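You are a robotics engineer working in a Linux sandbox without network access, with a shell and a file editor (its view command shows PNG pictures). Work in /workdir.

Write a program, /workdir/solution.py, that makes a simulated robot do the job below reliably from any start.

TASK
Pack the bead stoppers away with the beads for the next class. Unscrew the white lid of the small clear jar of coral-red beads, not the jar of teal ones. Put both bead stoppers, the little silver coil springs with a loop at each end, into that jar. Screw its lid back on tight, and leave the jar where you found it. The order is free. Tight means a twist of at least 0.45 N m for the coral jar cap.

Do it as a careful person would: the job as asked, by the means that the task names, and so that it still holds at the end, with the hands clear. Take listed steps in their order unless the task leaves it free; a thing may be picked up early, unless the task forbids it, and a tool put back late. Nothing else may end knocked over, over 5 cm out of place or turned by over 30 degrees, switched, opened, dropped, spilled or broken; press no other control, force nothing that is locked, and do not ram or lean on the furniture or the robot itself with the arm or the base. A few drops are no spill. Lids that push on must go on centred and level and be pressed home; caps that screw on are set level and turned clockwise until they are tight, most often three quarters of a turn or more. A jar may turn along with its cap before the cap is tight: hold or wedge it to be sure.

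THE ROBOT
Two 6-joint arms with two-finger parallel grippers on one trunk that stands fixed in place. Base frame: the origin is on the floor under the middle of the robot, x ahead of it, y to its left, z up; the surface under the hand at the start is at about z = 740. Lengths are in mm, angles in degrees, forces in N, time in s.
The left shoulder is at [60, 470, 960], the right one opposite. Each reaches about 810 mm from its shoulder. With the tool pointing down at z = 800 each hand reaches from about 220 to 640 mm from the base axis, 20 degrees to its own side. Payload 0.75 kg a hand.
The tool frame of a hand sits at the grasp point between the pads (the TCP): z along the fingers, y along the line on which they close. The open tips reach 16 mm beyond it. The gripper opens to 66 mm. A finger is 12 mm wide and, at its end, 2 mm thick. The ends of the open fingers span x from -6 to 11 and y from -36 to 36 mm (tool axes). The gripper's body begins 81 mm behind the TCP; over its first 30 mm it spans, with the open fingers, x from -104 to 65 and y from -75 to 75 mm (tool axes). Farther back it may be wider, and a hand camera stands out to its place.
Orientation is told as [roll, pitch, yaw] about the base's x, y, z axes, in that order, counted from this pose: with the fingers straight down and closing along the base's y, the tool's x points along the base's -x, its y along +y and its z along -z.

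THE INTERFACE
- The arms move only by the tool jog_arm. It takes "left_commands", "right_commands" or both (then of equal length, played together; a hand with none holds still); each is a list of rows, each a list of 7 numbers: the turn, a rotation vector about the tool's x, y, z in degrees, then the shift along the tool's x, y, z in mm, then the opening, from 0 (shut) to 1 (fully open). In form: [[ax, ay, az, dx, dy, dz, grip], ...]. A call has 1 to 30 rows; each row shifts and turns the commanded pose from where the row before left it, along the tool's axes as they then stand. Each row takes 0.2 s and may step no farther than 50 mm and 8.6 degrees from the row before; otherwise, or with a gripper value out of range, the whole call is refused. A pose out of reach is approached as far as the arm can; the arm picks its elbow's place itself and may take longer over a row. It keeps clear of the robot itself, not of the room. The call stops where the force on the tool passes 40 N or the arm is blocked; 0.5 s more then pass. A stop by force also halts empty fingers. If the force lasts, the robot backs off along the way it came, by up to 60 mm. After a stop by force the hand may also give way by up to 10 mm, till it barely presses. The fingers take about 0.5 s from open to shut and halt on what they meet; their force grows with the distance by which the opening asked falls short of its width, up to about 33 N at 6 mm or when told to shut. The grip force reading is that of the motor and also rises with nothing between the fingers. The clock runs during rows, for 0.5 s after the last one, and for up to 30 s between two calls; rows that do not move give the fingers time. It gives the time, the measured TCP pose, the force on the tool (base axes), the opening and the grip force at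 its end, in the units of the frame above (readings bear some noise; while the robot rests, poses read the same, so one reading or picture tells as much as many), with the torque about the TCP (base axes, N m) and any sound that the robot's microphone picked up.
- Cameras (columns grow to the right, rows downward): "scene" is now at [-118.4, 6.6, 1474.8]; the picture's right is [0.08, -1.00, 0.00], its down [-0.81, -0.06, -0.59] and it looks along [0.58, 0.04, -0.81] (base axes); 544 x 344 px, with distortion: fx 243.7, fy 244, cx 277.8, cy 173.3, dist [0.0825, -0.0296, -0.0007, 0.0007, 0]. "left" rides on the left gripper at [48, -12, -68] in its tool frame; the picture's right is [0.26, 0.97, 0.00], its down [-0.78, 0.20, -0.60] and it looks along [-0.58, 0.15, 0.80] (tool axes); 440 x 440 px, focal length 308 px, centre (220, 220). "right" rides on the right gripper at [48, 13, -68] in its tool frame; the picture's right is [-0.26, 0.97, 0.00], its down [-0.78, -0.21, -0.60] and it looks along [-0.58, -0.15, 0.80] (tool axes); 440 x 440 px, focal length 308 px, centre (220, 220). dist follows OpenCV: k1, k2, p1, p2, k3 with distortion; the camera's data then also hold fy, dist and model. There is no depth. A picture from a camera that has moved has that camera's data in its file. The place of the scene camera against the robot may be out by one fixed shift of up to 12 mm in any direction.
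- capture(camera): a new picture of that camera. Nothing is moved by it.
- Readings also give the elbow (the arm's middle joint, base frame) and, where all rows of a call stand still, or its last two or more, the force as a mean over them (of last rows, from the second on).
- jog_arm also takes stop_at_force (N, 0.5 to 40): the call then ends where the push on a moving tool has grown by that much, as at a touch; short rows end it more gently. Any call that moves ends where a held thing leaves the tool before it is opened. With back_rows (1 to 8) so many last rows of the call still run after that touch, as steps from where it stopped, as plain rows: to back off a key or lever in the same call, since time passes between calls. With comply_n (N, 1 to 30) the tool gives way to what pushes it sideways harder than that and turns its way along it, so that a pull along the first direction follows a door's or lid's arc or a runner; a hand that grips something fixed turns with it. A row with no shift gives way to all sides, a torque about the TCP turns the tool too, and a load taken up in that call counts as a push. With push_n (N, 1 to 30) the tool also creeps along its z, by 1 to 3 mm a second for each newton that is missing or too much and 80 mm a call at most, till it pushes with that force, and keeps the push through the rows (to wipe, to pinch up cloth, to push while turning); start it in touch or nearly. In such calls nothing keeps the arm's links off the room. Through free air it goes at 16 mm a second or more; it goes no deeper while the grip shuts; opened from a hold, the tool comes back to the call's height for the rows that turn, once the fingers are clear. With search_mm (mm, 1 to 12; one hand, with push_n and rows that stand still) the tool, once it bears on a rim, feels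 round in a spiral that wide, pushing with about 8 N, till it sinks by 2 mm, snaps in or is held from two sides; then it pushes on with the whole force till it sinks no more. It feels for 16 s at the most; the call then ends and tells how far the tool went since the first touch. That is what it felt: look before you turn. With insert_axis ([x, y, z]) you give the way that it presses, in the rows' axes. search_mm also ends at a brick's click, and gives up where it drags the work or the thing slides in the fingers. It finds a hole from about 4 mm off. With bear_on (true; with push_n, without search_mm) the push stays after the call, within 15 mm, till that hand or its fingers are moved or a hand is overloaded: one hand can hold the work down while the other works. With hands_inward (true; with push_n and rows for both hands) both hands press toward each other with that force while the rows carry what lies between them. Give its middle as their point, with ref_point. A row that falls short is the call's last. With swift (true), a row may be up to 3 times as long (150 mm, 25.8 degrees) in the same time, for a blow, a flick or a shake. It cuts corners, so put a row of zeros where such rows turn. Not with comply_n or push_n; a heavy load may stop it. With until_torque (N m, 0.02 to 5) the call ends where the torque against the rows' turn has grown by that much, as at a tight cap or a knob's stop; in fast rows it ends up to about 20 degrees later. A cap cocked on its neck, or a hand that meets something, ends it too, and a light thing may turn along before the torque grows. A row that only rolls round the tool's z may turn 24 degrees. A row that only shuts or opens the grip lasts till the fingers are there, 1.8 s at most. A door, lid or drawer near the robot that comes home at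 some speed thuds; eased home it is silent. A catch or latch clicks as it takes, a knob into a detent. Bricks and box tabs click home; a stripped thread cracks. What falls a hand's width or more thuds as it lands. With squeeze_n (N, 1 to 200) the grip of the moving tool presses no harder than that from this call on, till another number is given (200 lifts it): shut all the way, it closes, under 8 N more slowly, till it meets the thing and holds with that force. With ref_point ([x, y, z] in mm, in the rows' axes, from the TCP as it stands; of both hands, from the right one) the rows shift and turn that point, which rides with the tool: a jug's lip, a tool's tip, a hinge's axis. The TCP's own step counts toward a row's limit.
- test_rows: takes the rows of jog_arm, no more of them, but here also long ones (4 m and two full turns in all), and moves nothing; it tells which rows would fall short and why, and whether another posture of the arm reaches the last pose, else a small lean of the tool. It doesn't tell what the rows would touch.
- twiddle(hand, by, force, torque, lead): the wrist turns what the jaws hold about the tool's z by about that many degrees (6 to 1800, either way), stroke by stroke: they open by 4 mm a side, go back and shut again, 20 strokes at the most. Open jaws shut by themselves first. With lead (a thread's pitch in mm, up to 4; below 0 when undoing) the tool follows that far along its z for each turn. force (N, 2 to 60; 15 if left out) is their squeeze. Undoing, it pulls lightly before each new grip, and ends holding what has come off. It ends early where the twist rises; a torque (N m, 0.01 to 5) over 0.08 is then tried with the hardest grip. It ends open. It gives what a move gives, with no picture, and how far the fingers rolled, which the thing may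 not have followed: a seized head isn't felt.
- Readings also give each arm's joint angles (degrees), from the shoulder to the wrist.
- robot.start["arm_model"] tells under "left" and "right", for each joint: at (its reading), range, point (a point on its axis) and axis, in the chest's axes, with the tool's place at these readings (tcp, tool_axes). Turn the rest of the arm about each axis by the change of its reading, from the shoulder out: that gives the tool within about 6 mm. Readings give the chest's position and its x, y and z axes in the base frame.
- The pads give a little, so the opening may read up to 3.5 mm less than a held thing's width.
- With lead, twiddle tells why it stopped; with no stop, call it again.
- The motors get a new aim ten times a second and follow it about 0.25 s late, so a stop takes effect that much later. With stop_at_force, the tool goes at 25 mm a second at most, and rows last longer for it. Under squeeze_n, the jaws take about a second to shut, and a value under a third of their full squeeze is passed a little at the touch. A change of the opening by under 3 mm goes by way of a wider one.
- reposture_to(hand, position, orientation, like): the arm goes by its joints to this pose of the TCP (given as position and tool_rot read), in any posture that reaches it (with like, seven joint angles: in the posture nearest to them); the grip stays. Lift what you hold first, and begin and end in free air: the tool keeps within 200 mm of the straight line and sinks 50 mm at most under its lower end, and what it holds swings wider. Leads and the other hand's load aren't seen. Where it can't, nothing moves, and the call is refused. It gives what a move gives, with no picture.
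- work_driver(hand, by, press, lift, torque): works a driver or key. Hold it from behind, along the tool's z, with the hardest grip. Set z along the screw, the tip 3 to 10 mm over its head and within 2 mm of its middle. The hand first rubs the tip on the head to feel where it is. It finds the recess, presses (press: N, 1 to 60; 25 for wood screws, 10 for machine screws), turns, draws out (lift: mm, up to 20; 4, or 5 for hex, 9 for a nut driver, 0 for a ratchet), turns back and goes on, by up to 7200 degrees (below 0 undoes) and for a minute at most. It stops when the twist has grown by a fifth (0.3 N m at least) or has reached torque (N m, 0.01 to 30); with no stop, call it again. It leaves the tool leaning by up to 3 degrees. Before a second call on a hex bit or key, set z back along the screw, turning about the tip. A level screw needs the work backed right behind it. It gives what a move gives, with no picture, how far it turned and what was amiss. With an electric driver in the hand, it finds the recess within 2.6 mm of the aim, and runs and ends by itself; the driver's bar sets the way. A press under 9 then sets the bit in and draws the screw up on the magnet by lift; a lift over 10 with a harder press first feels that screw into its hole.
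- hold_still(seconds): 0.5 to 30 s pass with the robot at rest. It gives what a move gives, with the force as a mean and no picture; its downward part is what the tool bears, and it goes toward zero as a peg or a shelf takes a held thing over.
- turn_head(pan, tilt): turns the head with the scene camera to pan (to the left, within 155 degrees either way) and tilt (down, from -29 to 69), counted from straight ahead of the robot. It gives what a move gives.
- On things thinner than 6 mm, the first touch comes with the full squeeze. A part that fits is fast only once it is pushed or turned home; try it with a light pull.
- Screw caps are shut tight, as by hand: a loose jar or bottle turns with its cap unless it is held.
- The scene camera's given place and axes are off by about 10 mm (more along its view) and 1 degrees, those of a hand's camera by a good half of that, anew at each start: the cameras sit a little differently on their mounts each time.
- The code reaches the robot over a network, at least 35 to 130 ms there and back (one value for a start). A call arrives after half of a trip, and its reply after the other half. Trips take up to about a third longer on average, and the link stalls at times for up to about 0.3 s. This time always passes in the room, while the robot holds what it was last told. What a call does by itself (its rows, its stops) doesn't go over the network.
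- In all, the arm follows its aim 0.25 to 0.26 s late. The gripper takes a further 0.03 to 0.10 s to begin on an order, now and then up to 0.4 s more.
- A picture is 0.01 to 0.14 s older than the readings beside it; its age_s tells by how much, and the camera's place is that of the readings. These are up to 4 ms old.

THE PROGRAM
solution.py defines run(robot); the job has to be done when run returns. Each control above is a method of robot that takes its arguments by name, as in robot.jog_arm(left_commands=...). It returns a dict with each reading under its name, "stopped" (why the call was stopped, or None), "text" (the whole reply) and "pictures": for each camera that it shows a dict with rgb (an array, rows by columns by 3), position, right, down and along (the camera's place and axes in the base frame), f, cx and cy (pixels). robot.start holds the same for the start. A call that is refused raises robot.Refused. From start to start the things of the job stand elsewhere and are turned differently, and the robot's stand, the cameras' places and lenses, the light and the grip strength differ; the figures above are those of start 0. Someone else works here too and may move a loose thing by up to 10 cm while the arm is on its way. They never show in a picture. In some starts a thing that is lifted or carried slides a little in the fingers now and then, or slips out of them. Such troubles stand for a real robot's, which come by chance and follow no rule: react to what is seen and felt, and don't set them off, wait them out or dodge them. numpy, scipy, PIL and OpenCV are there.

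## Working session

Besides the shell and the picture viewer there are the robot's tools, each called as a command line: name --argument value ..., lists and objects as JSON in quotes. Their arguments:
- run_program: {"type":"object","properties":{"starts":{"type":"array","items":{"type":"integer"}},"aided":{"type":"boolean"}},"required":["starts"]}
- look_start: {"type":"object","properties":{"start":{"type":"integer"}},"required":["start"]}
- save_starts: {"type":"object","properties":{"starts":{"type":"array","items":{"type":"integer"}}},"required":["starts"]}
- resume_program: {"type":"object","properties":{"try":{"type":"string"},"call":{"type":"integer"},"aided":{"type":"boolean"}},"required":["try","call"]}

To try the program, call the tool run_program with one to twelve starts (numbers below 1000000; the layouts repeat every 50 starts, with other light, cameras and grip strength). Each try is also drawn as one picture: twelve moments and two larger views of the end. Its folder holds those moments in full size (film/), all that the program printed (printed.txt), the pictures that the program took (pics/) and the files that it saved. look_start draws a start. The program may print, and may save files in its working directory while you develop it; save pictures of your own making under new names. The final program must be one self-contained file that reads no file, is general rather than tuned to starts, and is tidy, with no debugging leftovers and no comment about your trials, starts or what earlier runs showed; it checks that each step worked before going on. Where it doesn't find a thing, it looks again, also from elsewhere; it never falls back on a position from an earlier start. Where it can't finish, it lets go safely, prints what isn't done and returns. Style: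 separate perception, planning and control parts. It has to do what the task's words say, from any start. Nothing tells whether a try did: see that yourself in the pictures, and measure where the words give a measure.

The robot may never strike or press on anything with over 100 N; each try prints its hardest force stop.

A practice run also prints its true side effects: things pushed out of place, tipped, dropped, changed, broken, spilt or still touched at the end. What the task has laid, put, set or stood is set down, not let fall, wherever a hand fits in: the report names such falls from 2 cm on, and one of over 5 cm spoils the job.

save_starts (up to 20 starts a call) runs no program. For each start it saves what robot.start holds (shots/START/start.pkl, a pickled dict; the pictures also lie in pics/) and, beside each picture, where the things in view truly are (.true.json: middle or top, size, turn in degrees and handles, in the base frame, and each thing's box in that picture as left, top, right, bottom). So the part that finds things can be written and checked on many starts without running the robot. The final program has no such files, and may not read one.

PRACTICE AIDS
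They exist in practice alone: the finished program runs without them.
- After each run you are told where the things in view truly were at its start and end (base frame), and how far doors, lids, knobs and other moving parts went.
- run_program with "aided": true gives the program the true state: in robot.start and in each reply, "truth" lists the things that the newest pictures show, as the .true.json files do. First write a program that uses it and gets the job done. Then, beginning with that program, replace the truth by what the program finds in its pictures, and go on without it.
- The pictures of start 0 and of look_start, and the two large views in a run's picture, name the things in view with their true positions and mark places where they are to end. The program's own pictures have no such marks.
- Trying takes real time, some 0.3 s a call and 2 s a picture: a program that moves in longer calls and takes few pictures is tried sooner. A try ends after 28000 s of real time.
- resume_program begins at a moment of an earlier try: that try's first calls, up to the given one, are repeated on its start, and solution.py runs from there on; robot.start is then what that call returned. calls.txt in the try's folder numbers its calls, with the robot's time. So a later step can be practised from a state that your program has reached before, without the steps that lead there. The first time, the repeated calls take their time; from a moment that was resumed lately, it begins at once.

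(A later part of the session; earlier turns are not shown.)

```bash
cd /workdir; ./build.sh src/50_task.py; cmp solution.py final_v7.py && echo clean restored; ls runs/034_start123/pics | grep png | tr '\n' ' '; echo; grep -n capture runs/034_start123/calls.txt | awk '{printf "%s:%s ", $1, $2}' | cut -c1-2500; echo; cat runs/034_start123/pics/$(ls runs/034_start123/pics | grep json | sed -n 20p) | head -c 700; dev/ev.sh 035
```

```text
1796 solution.py
clean restored
000_left.png 000_right.png 000_scene.png 003_left.png 004_scene.png 008_left.png 013_left.png 015_left.png 021_left.png 023_left.png 025_left.png 031_left.png 032_left.png 036_left.png 039_left.png 047_left.png 048_left.png 050_right.png 055_right.png 064_right.png 071_left.png 080_left.png 083_left.png 087_left.png 090_left.png 093_left.png 102_left.png 113_left.png 115_left.png 119_left.png 122_left.png 125_left.png 143_left.png 146_left.png 149_left.png 151_left.png 154_left.png 157_left.png 159_left.png 161_left.png 163_left.png 166_left.png 168_left.png 170_left.png 176_left.png 183_left.png 186_left.png 188_right.png 191_left.png 195_left.png 197_left.png 199_left.png 200_right.png 208_right.png 214_right.png 228_left.png 235_right.png 243_right.png 245_right.png 248_right.png 251_right.png 256_right.png 260_right.png 263_right.png 268_right.png 273_right.png 285_right.png 298_right.png 301_left.png 304_left.png 306_left.png 310_left.png 312_left.png 314_left.png 318_left.png 319_left.png 321_left.png 325_left.png 330_left.png 331_left.png 333_right.png 339_right.png 343_right.png 350_left.png 360_left.png 362_left.png 365_left.png 368_left.png 373_left.png 383_left.png 397_left.png 400_left.png 406_left.png 409_left.png 411_right.png 414_left.png 416_left.png 418_right.png 439_left.png 446_right.png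 
3:3:2.1 4:4:4.6 7:7:11.1 11:11:19.3 13:13:20.9 17:17:29.6 19:19:32.1 21:21:34.5 25:25:43.9 26:26:44.1 29:29:48.3 32:32:51.9 38:38:59.8 39:39:60.1 41:41:63.9 45:45:70.6 52:52:80.5 57:57:94.2 64:64:111.8 66:66:114.7 69:69:122.0 72:72:126.6 74:74:129.5 82:82:144.9 91:91:159.3 93:93:161.9 96:96:169.2 99:99:173.7 101:101:176.7 117:117:202.6 120:120:205.6 122:122:207.9 124:124:211.3 127:127:217.1 129:129:220.0 131:131:223.7 133:133:227.8 135:135:231.4 137:137:235.0 139:139:238.1 141:141:241.9 146:146:251.1 152:152:262.8 155:155:266.7 157:157:271.0 160:160:274.5 163:163:279.4 165:165:282.7 167:167:286.6 168:168:288.2 175:175:296.9 181:181:305.7 194:194:324.7 200:200:334.4 207:207:352.3 209:209:355.9 212:212:361.7 215:215:367.2 219:219:374.9 223:223:382.4 226:226:388.6 230:230:394.6 235:235:402.3 246:246:421.9 258:258:442.1 261:261:452.6 264:264:459.3 266:266:460.9 269:269:468.1 271:271:470.4 273:273:472.6 277:277:482.3 278:278:482.4 280:280:485.2 283:283:488.9 288:288:494.9 289:289:495.3 291:291:498.5 297:297:508.2 301:301:513.9 307:307:529.7 316:316:550.0 318:318:552.7 321:321:559.8 324:324:564.8 329:329:572.2 338:338:588.6 351:351:609.4 354:354:612.4 360:360:624.0 363:363:627.7 365:365:631.0 368:368:634.6 370:370:639.9 371:371:641.3 392:392:668.6 398:398:678.2 

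{"position": [432.9, -113.8, 948.3], "right": [0.7053, -0.7077, -0.0422], "down": [-0.5631, -0.5953, 0.5731], "along": [-0.4307, -0.3805, -0.8184], "f": 307.6, "cx": 220.0, "cy": 220.0, "age_s": 0.032}== 035_start123
   ## right opening 59.1 -> 58.2 at 93.2 pos [516.1, -363.8, 914.4]
271 tighten 0.60 v37  
metal 27 236 418
== 035_start126
   ## left opening 53.0 -> 52.0 at 92.5 pos [464.1, -130.1, 832.3]
   ## right opening 58.7 -> 57.1 at 231.2 pos [447.0, -146.4, 909.0]
270 tighten 0.64 v37  
metal 22 106 132
```

```bash
cd /workdir; cat > dev/sheet.py <<'E'
import sys, glob, os, cv2, numpy as np
d, lo, hi, cols, size = sys.argv[1], int(sys.argv[2]), int(sys.argv[3]), int(sys.argv[4]), int(sys.argv[5])
ims=[]
for f in sorted(glob.glob(d+'/pics/*.png')):
    n=int(os.path.basename(f).split('_')[0])
    if lo<=n<=hi:
        im=cv2.resize(cv2.imread(f),(size,size),interpolation=cv2.INTER_AREA)
        cv2.putText(im,os.path.basename(f)[:-4],(3,14),0,0.5,(255,0,0),2); ims.append(im)
while len(ims)%cols: ims.append(np.zeros_like(ims[0]))
cv2.imwrite(sys.argv[6] if len(sys.argv)>6 else '/workdir/pics/m.png', np.vstack([np.hstack(ims[i:i+cols]) for i in range(0,len(ims),cols)]))
E
python3 dev/sheet.py runs/034_start123 113 170 5 300 pics/m1.png;  python3 dev/sheet.py runs/034_start123 228 300 5 300 pics/m2.png; sed -n 101,120p runs/034_start123/calls.txt | tr '\n' ';'; ls runs/034_start126/pics | grep png | tr '\n' ' '
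```

```text
101 176.7 s capture;102 179.6 s jog_arm;103 181.0 s jog_arm;104 182.5 s jog_arm;105 184.3 s jog_arm;106 186.0 s jog_arm;107 187.2 s jog_arm;108 189.3 s jog_arm;109 191.7 s jog_arm;110 192.6 s reposture_to;111 195.6 s jog_arm;112 196.4 s reposture_to;113 198.1 s jog_arm;114 199.5 s jog_arm;115 201.0 s jog_arm;116 202.4 s jog_arm;117 202.6 s capture;118 204.0 s jog_arm;119 205.5 s jog_arm;120 205.6 s capture;000_left.png 000_right.png 000_scene.png 003_left.png 004_scene.png 008_left.png 013_left.png 015_left.png 020_left.png 022_left.png 025_left.png 030_left.png 031_left.png 035_left.png 037_left.png 041_left.png 042_left.png 044_right.png 050_right.png 060_right.png 068_left.png 080_left.png 082_left.png 086_left.png 090_left.png 093_left.png 107_left.png 117_left.png 120_left.png 123_left.png 127_left.png 129_left.png 139_left.png 153_left.png 155_left.png 159_left.png 161_left.png 163_left.png 165_left.png 168_left.png 170_left.png 172_left.png 174_left.png 178_left.png 180_left.png 183_left.png 189_left.png 193_left.png 196_right.png 198_left.png 203_left.png 205_left.png 206_right.png 227_left.png 233_right.png 241_right.png 244_right.png 248_right.png 250_right.png 262_right.png 275_right.png 278_left.png 282_left.png 284_left.png 287_left.png 289_left.png 291_left.png 296_left.png 298_left.png 300_left.png 303_left.png 306_left.png 307_left.png 309_right.png 314_right.png 320_right.png 328_left.png 338_left.png 340_left.png 343_left.png 348_left.png 353_left.png 366_left.png 376_left.png 378_left.png 383_left.png 388_left.png 390_right.png 394_left.png 396_left.png 397_right.png 415_left.png 421_right.png 
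```

View /workdir/pics/m1.png

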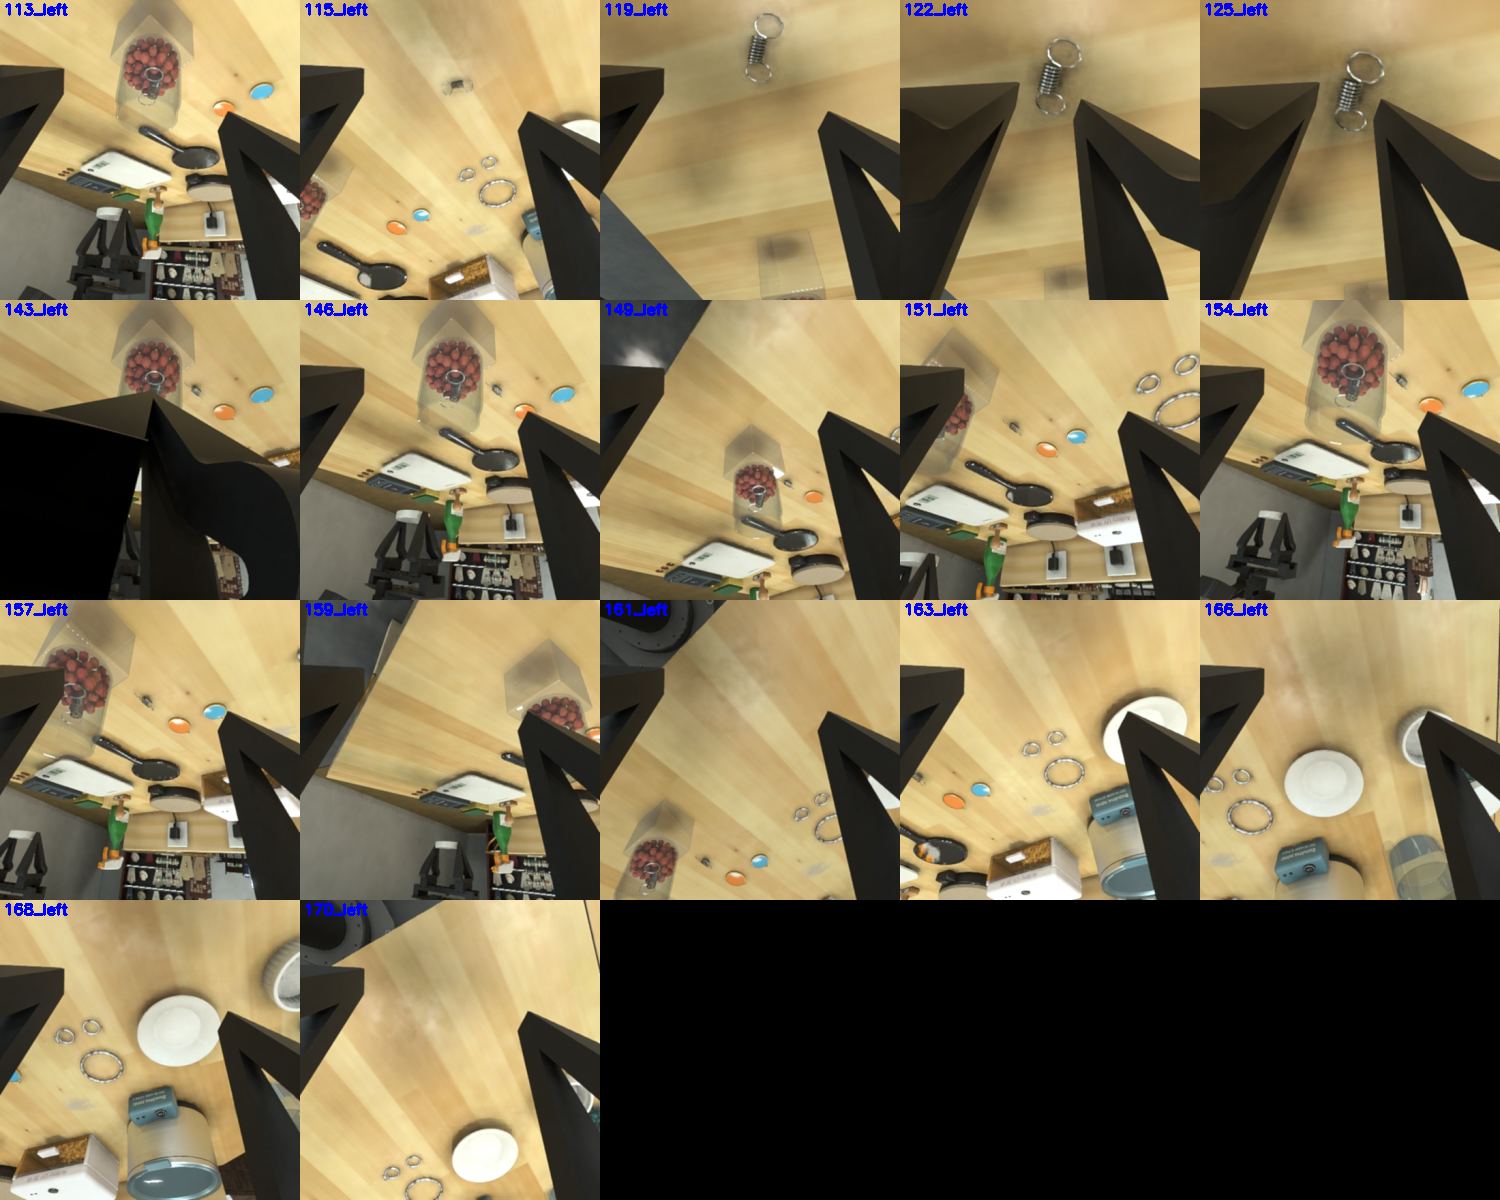

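View /workdir/pics/m2.png

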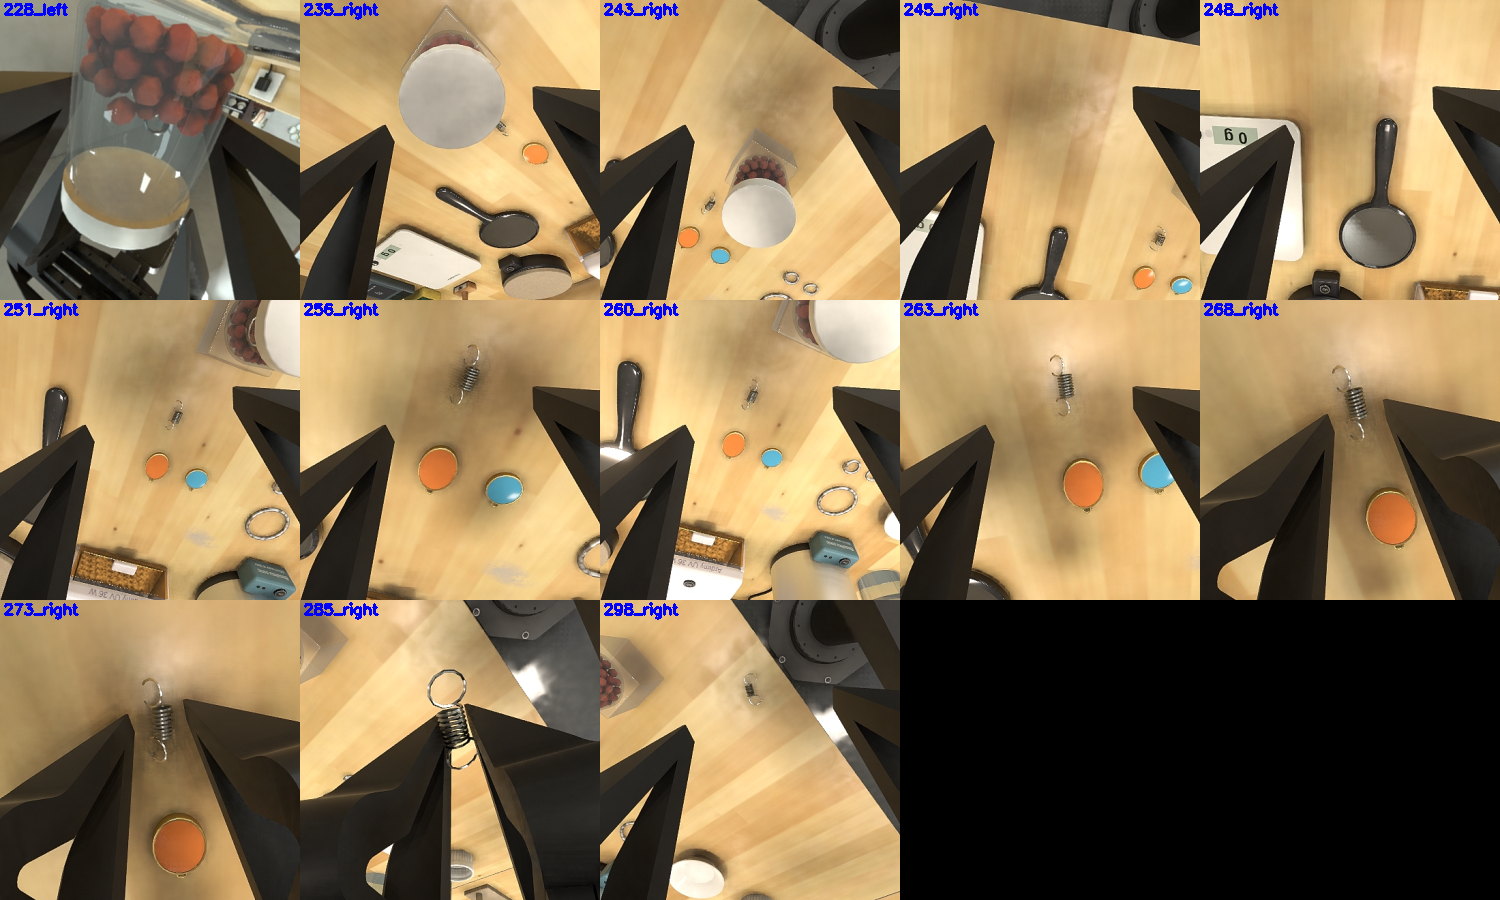

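```bash
cd /workdir; python3 dev/sheet.py runs/034_start126 117 183 6 250 pics/m1.png;  python3 dev/sheet.py runs/034_start126 233 276 7 220 pics/m2.png; python3 -c "
import cv2,numpy as np
a=cv2.imread('pics/m1.png');b=cv2.imread('pics/m2.png');b=cv2.resize(b,(a.shape[1],int(b.shape[0]*a.shape[1]/b.shape[1])));cv2.imwrite('pics/m1.png',np.vstack([a,b]))"
```

```text
(no output)
```

View /workdir/pics/m1.png

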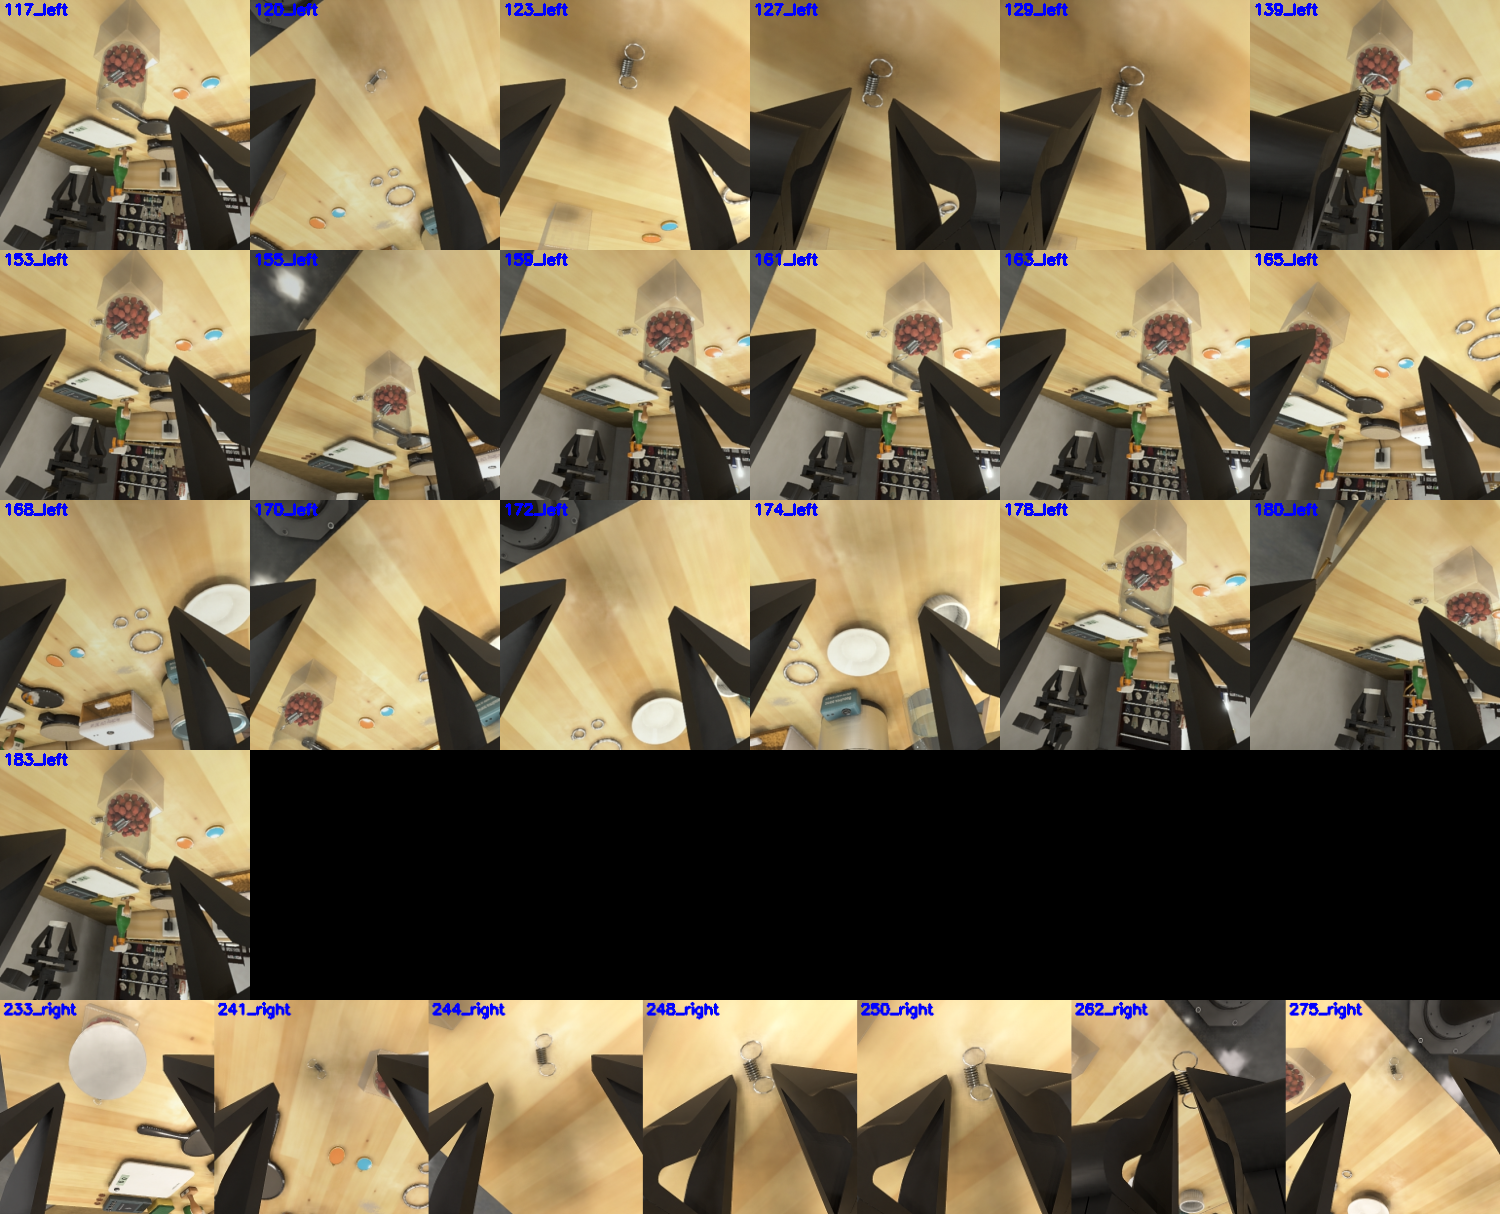

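```bash
cd /workdir; grep -n capture runs/034_start126/calls.txt | awk '{printf "%s:%s ", $1, $2}' | cut -c1-700; echo; echo; sed -n 72,135p runs/034_start126/calls.txt | tr '\n' ';'; echo; ls runs/034_start126/film; grep -n -A45 'pick ' runs/035_start126/trace.txt | cut -c1-200 | sed -n 1,30p
```

```text
3:3:1.9 4:4:4.5 7:7:11.4 11:11:18.9 13:13:20.4 17:17:28.7 19:19:31.5 21:21:33.3 25:25:42.8 26:26:42.9 29:29:46.9 31:31:48.9 34:34:52.6 35:35:52.8 37:37:56.9 42:42:64.5 50:50:75.3 55:55:89.4 64:64:108.1 66:66:111.0 69:69:118.8 72:72:123.2 75:75:127.3 86:86:146.6 95:95:161.2 97:97:163.9 100:100:169.8 103:103:174.2 105:105:177.3 114:114:192.3 126:126:211.2 128:128:213.3 131:131:219.7 133:133:222.8 135:135:226.1 137:137:230.3 139:139:233.6 141:141:237.1 143:143:240.7 145:145:244.1 148:148:250.2 150:150:253.4 153:153:258.1 158:158:267.5 162:162:272.6 164:164:276.7 166:166:279.1 171:171:285.6 173:173:289.5 174:174:290.9 193:193:314.3 199:199:323.7 206:206:341.3 209:209:351.1 212:212:355.8 214:214:


72 123.2 s capture;73 125.8 s jog_arm;74 127.2 s jog_arm;75 127.3 s capture;76 130.1 s jog_arm;77 131.4 s jog_arm;78 133.2 s jog_arm;79 134.8 s jog_arm;80 135.9 s jog_arm;81 138.0 s jog_arm;82 140.4 s jog_arm;83 141.2 s reposture_to;84 145.2 s jog_arm;85 146.6 s jog_arm;86 146.6 s capture;87 148.8 s jog_arm;88 150.6 s jog_arm;89 152.3 s jog_arm;90 154.3 s jog_arm;91 155.4 s jog_arm;92 157.6 s jog_arm;93 158.8 s jog_arm;94 161.2 s jog_arm;95 161.2 s capture;96 163.9 s jog_arm;97 163.9 s capture;98 167.4 s jog_arm;99 169.8 s jog_arm;100 169.8 s capture;101 172.4 s jog_arm;102 174.2 s jog_arm;103 174.2 s capture;104 177.2 s jog_arm;105 177.3 s capture;106 180.1 s jog_arm;107 181.7 s jog_arm;108 182.9 s jog_arm;109 184.8 s jog_arm;110 187.2 s jog_arm;111 188.1 s reposture_to;112 190.8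 s jog_arm;113 192.2 s jog_arm;114 192.3 s capture;115 194.5 s jog_arm;116 196.3 s jog_arm;117 198.1 s jog_arm;118 199.7 s jog_arm;119 201.1 s jog_arm;120 202.4 s jog_arm;121 204.4 s jog_arm;122 206.6 s jog_arm;123 208.0 s jog_arm;124 208.8 s reposture_to;125 211.1 s jog_arm;126 211.2 s capture;127 213.2 s jog_arm;128 213.3 s capture;129 217.6 s jog_arm;130 219.6 s jog_arm;131 219.7 s capture;132 222.7 s jog_arm;133 222.8 s capture;134 226.1 s jog_arm;135 226.1 s capture;
00_0s.png
01_27s.png
02_53s.png
03_89s.png
04_116s.png
05_147s.png
06_185s.png
07_234s.png
08_297s.png
09_416s.png
10_517s.png
11_630s.png
50:141 pick mid[ 1.7 -0.  11.3] op 14.4/58.7 v21  ead jar[449, -148, 836]y-84t0 jar cap[556, -372, 903]y-155t1 stopper[414, 114, 901]y-73t2
51-141 try_for mid[ 1.7 -0.  11.3] op 14.4/58.7 v21  
52-141 fetch mid[ 1.7 -0.  11.3] op 14.4/58.7 v21  
53-    reposture left 141.1 -> 141.9 moved [ 0.   0.  -0.   0.  -0.5 -0. ]
54-   l settle<2.5 n1 miss[ 0.6 -0.8  0. ] q[45.5 50.5] 
55-146 inspect  [ 450.5 -141.4  816.5] op 14.4/58.7 v22 drift[-0.5  1.4  0. ] ead jar[449, -148, 836]y-84t0 jar cap[557, -372, 904]y-155t1 stopper[400, -96, 912]y-58t31
56-   l settle<2.0 n1 miss[-0.  -0.1 -0.8] q[51.4 53.3] 
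57-   l settle<2.5 n1 miss[ 0.1 -0.  -0. ] q[52.6 54.5] 
58-157 put_in True op 21.1/58.7 v22  
59-   l settle<2.5 n1 miss[0.4 0.3 1.5] q[45.3 50.6] 
60-162 inspect  [ 450.  -141.1  816.5] op 65.8/58.7 v23 drift[-1.   1.7  0. ] ead jar[449, -148, 836]y-84t0 jar cap[557, -372, 905]y-155t1 stopper[446, -154, 839]y-71t63
61-162 metal 106.58 op 65.8/58.7 v23  
62-165 note st[502.   89.2 744.7] h195 s0.15 op 65.8/58.7 v24  
63-   l settle<4.0 n1 miss[-0.7 -0.3  2.3] q[53.2 51.5] 
64-   track st[502.7  94.3 747.4] h201 s0.30 [ 2.3  5.1 71.2] v25
65-   l settle<2.0 n1 miss[-0.2 -0.  -0.1] q[57.  50.8] 
66-   track st[503.1  94.7 747.4] h204 s0.25 [ 4.5  0.1 37.1] v26
67-   l settle<1.5 n1 miss[ 0.8 -0.7 -0.7] q[59.1 49. ] 
68-   track st[503.1  94.1 747.4] h204 s0.23 [ 5.6  0.5 24.2] v27
69-   l settle<1.4 n0 miss[ 0.8 -0.1 -0.7] q[59.1 49. ] 
70-185 pinch st[503.1  94.1 747.4] h204 s0.23 op 14.4/58.7 v27  
71:189 pick mid[ 2.7  0.  11.3] op 14.4/58.7 v27  ead jar[449, -148, 836]y-84t0 jar cap[557, -372, 906]y-155t1 stopper[505, 92, 900]y-157t1
72-189 try_for mid[ 2.7  0.  11.3] op 14.4/58.7 v27  
73-189 fetch mid[ 2.7  0.  11.3] op 14.4/58.7 v27  
74-    reposture left 189.1 -> 189.9 moved [ 0.   0.  -0.1 -0.1 -0.1  0. ]
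75-   l settle<2.5 n1 miss[-0.  -0.1  0.2] q[45.4 50.6] 
76-195 inspect  [ 450.6 -141.5  816.5] op 14.4/58.7 v28 drift[-0.4  1.3  0. ] ead jar[449, -148, 836]y-84t0 jar cap[557, -372, 906]y-155t1 stopper[446, -154, 839]y-71t63 stopper[400, -95, 910]y121t18
77-   l settle<2.0 n1 miss[-0.8 -0.7 -0.3] q[51.5 53.4] 
78-   l settle<2.5 n1 miss[-0.7 -1.3  0.4] q[53.  53.8] 
79-206 put_in True op 21.2/58.7 v28  
```

```bash
cd /workdir; cat > solution.py <<'E'
def run(robot):
    s = robot.start
    print(s.get("stopped"), s["left_position"], s["left_opening"], s["left_ft_force"])
    print(s["text"][:400])
E
```

```text
(no output)
```

resume_program --try "034_start126" --call 116

```text
start 126: the program ran to its end; ended at 196 s after 0 calls; force stops 0; side effects: jar coral/cap is still touched; picture: runs/036_start126/film.png
truly, at the start (base frame, mm): coral bead jar middle [450.0, -150.0, 836.0], turned -90.0 degrees; spring bead stopper middle [419.0, 115.0, 745.0], turned -73.0 degrees; spring bead stopper middle [507.0, 89.0, 745.0], turned -159.0 degrees; coral jar cap middle [450.0, -150.0, 869.0], turned -90.0 degrees; acrylic block middle [450.0, -150.0, 770.0], turned -90.0 degrees
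truly, at the end (base frame, mm): coral bead jar middle [448.0, -149.0, 836.0], turned -83.0 degrees; spring bead stopper middle [472.0, -256.0, 746.0], turned -124.0 degrees; spring bead stopper middle [435.0, -150.0, 837.0], turned 31.0 degrees; coral jar cap middle [555.0, -374.0, 907.0], turned -147.0 degrees; acrylic block middle [450.0, -150.0, 770.0], turned -90.0 degrees; hand mirror middle [685.0, -315.0, 746.0], turned 0.0 degrees; bead scale middle [685.0, -510.0, 749.0], turned -90.0 degrees; silver signet ring middle [600.0, 10.0, 744.0], turned -90.0 degrees; packing drawer middle [504.0, -437.0, 637.0], slid to 0.0 (shut 0.0, open 340.0); silver band ring middle [600.0, 50.0, 742.0], turned -90.0 degrees; coin middle [575.0, -655.0, 741.0], turned -90.0 degrees; silver bangle middle [670.0, 30.0, 743.0], turned -90.0 degrees; coin middle [575.0, -690.0, 741.0], turned -90.0 degrees; tool drawer middle [504.0, 92.0, 637.0], slid to 0.0 (shut 0.0, open 340.0); card reader middle [679.0, -690.0, 750.0], turned -90.0 degrees; coin middle [575.0, -725.0, 741.0], turned -90.0 degrees
truly, parts that move: tool drawer slides from 0 (shut) to 340 (open) mm: 0 at the start, 0 to 0 on the way, 0 at the end; cleaner start key slides from 0 (shut) to 2 (open) mm: -0 at the start, -0 to -0 on the way, -0 at the end; packing drawer slides from 0 (shut) to 340 (open) mm: 0 at the start, 0 to 0 on the way, 0 at the end; lamp timer key slides from 0 (shut) to 2 (open) mm: -0 at the start, -0 to -0 on the way, -0 at the end; turntable key slides from 0 (shut) to 2 (open) mm: -0 at the start, -0 to -0 on the way, -0 at the end
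stopped in row 6 (left hand): the held thing left the tool; the commanded pose is now the measured one [453.3, -133.1, 917.4] 0.0 [-2.8, 4.9, -1.5]
time: 196.3
left_position: [453.3, -133.1, 917.4]
left_tool_rot: [0.1, -52.5, -56.8]
left_ft_force: [-2.8, 4.9, -1.5]
left_ft_torque: [-0.31, -0.1, 0.03]
left_opening: 0.0
left_grip_force: 25.7
left_joint angles: [57.0, 50.4, 0.0, 52.3, -0.6, 24.8, 0.6]
left_elbow: [204.1, 246.0, 1106.8]
right_position: [552.6, -373.4, 916.1]
right_tool_rot: [-2.4, -0.8, 171.2]
right_ft_force: [-0.3, -0.2, -0.9]
r
```

```bash
cd /workdir; ./build.sh src/50_task.py; cmp solution.py final_v7.py && echo clean restored; grep -nE 'truth|open\(["'"'"']|pickle|imwrite|np\.load|np\.save|TODO|DEBUG' solution.py
```

```text
1796 solution.py
clean restored
```

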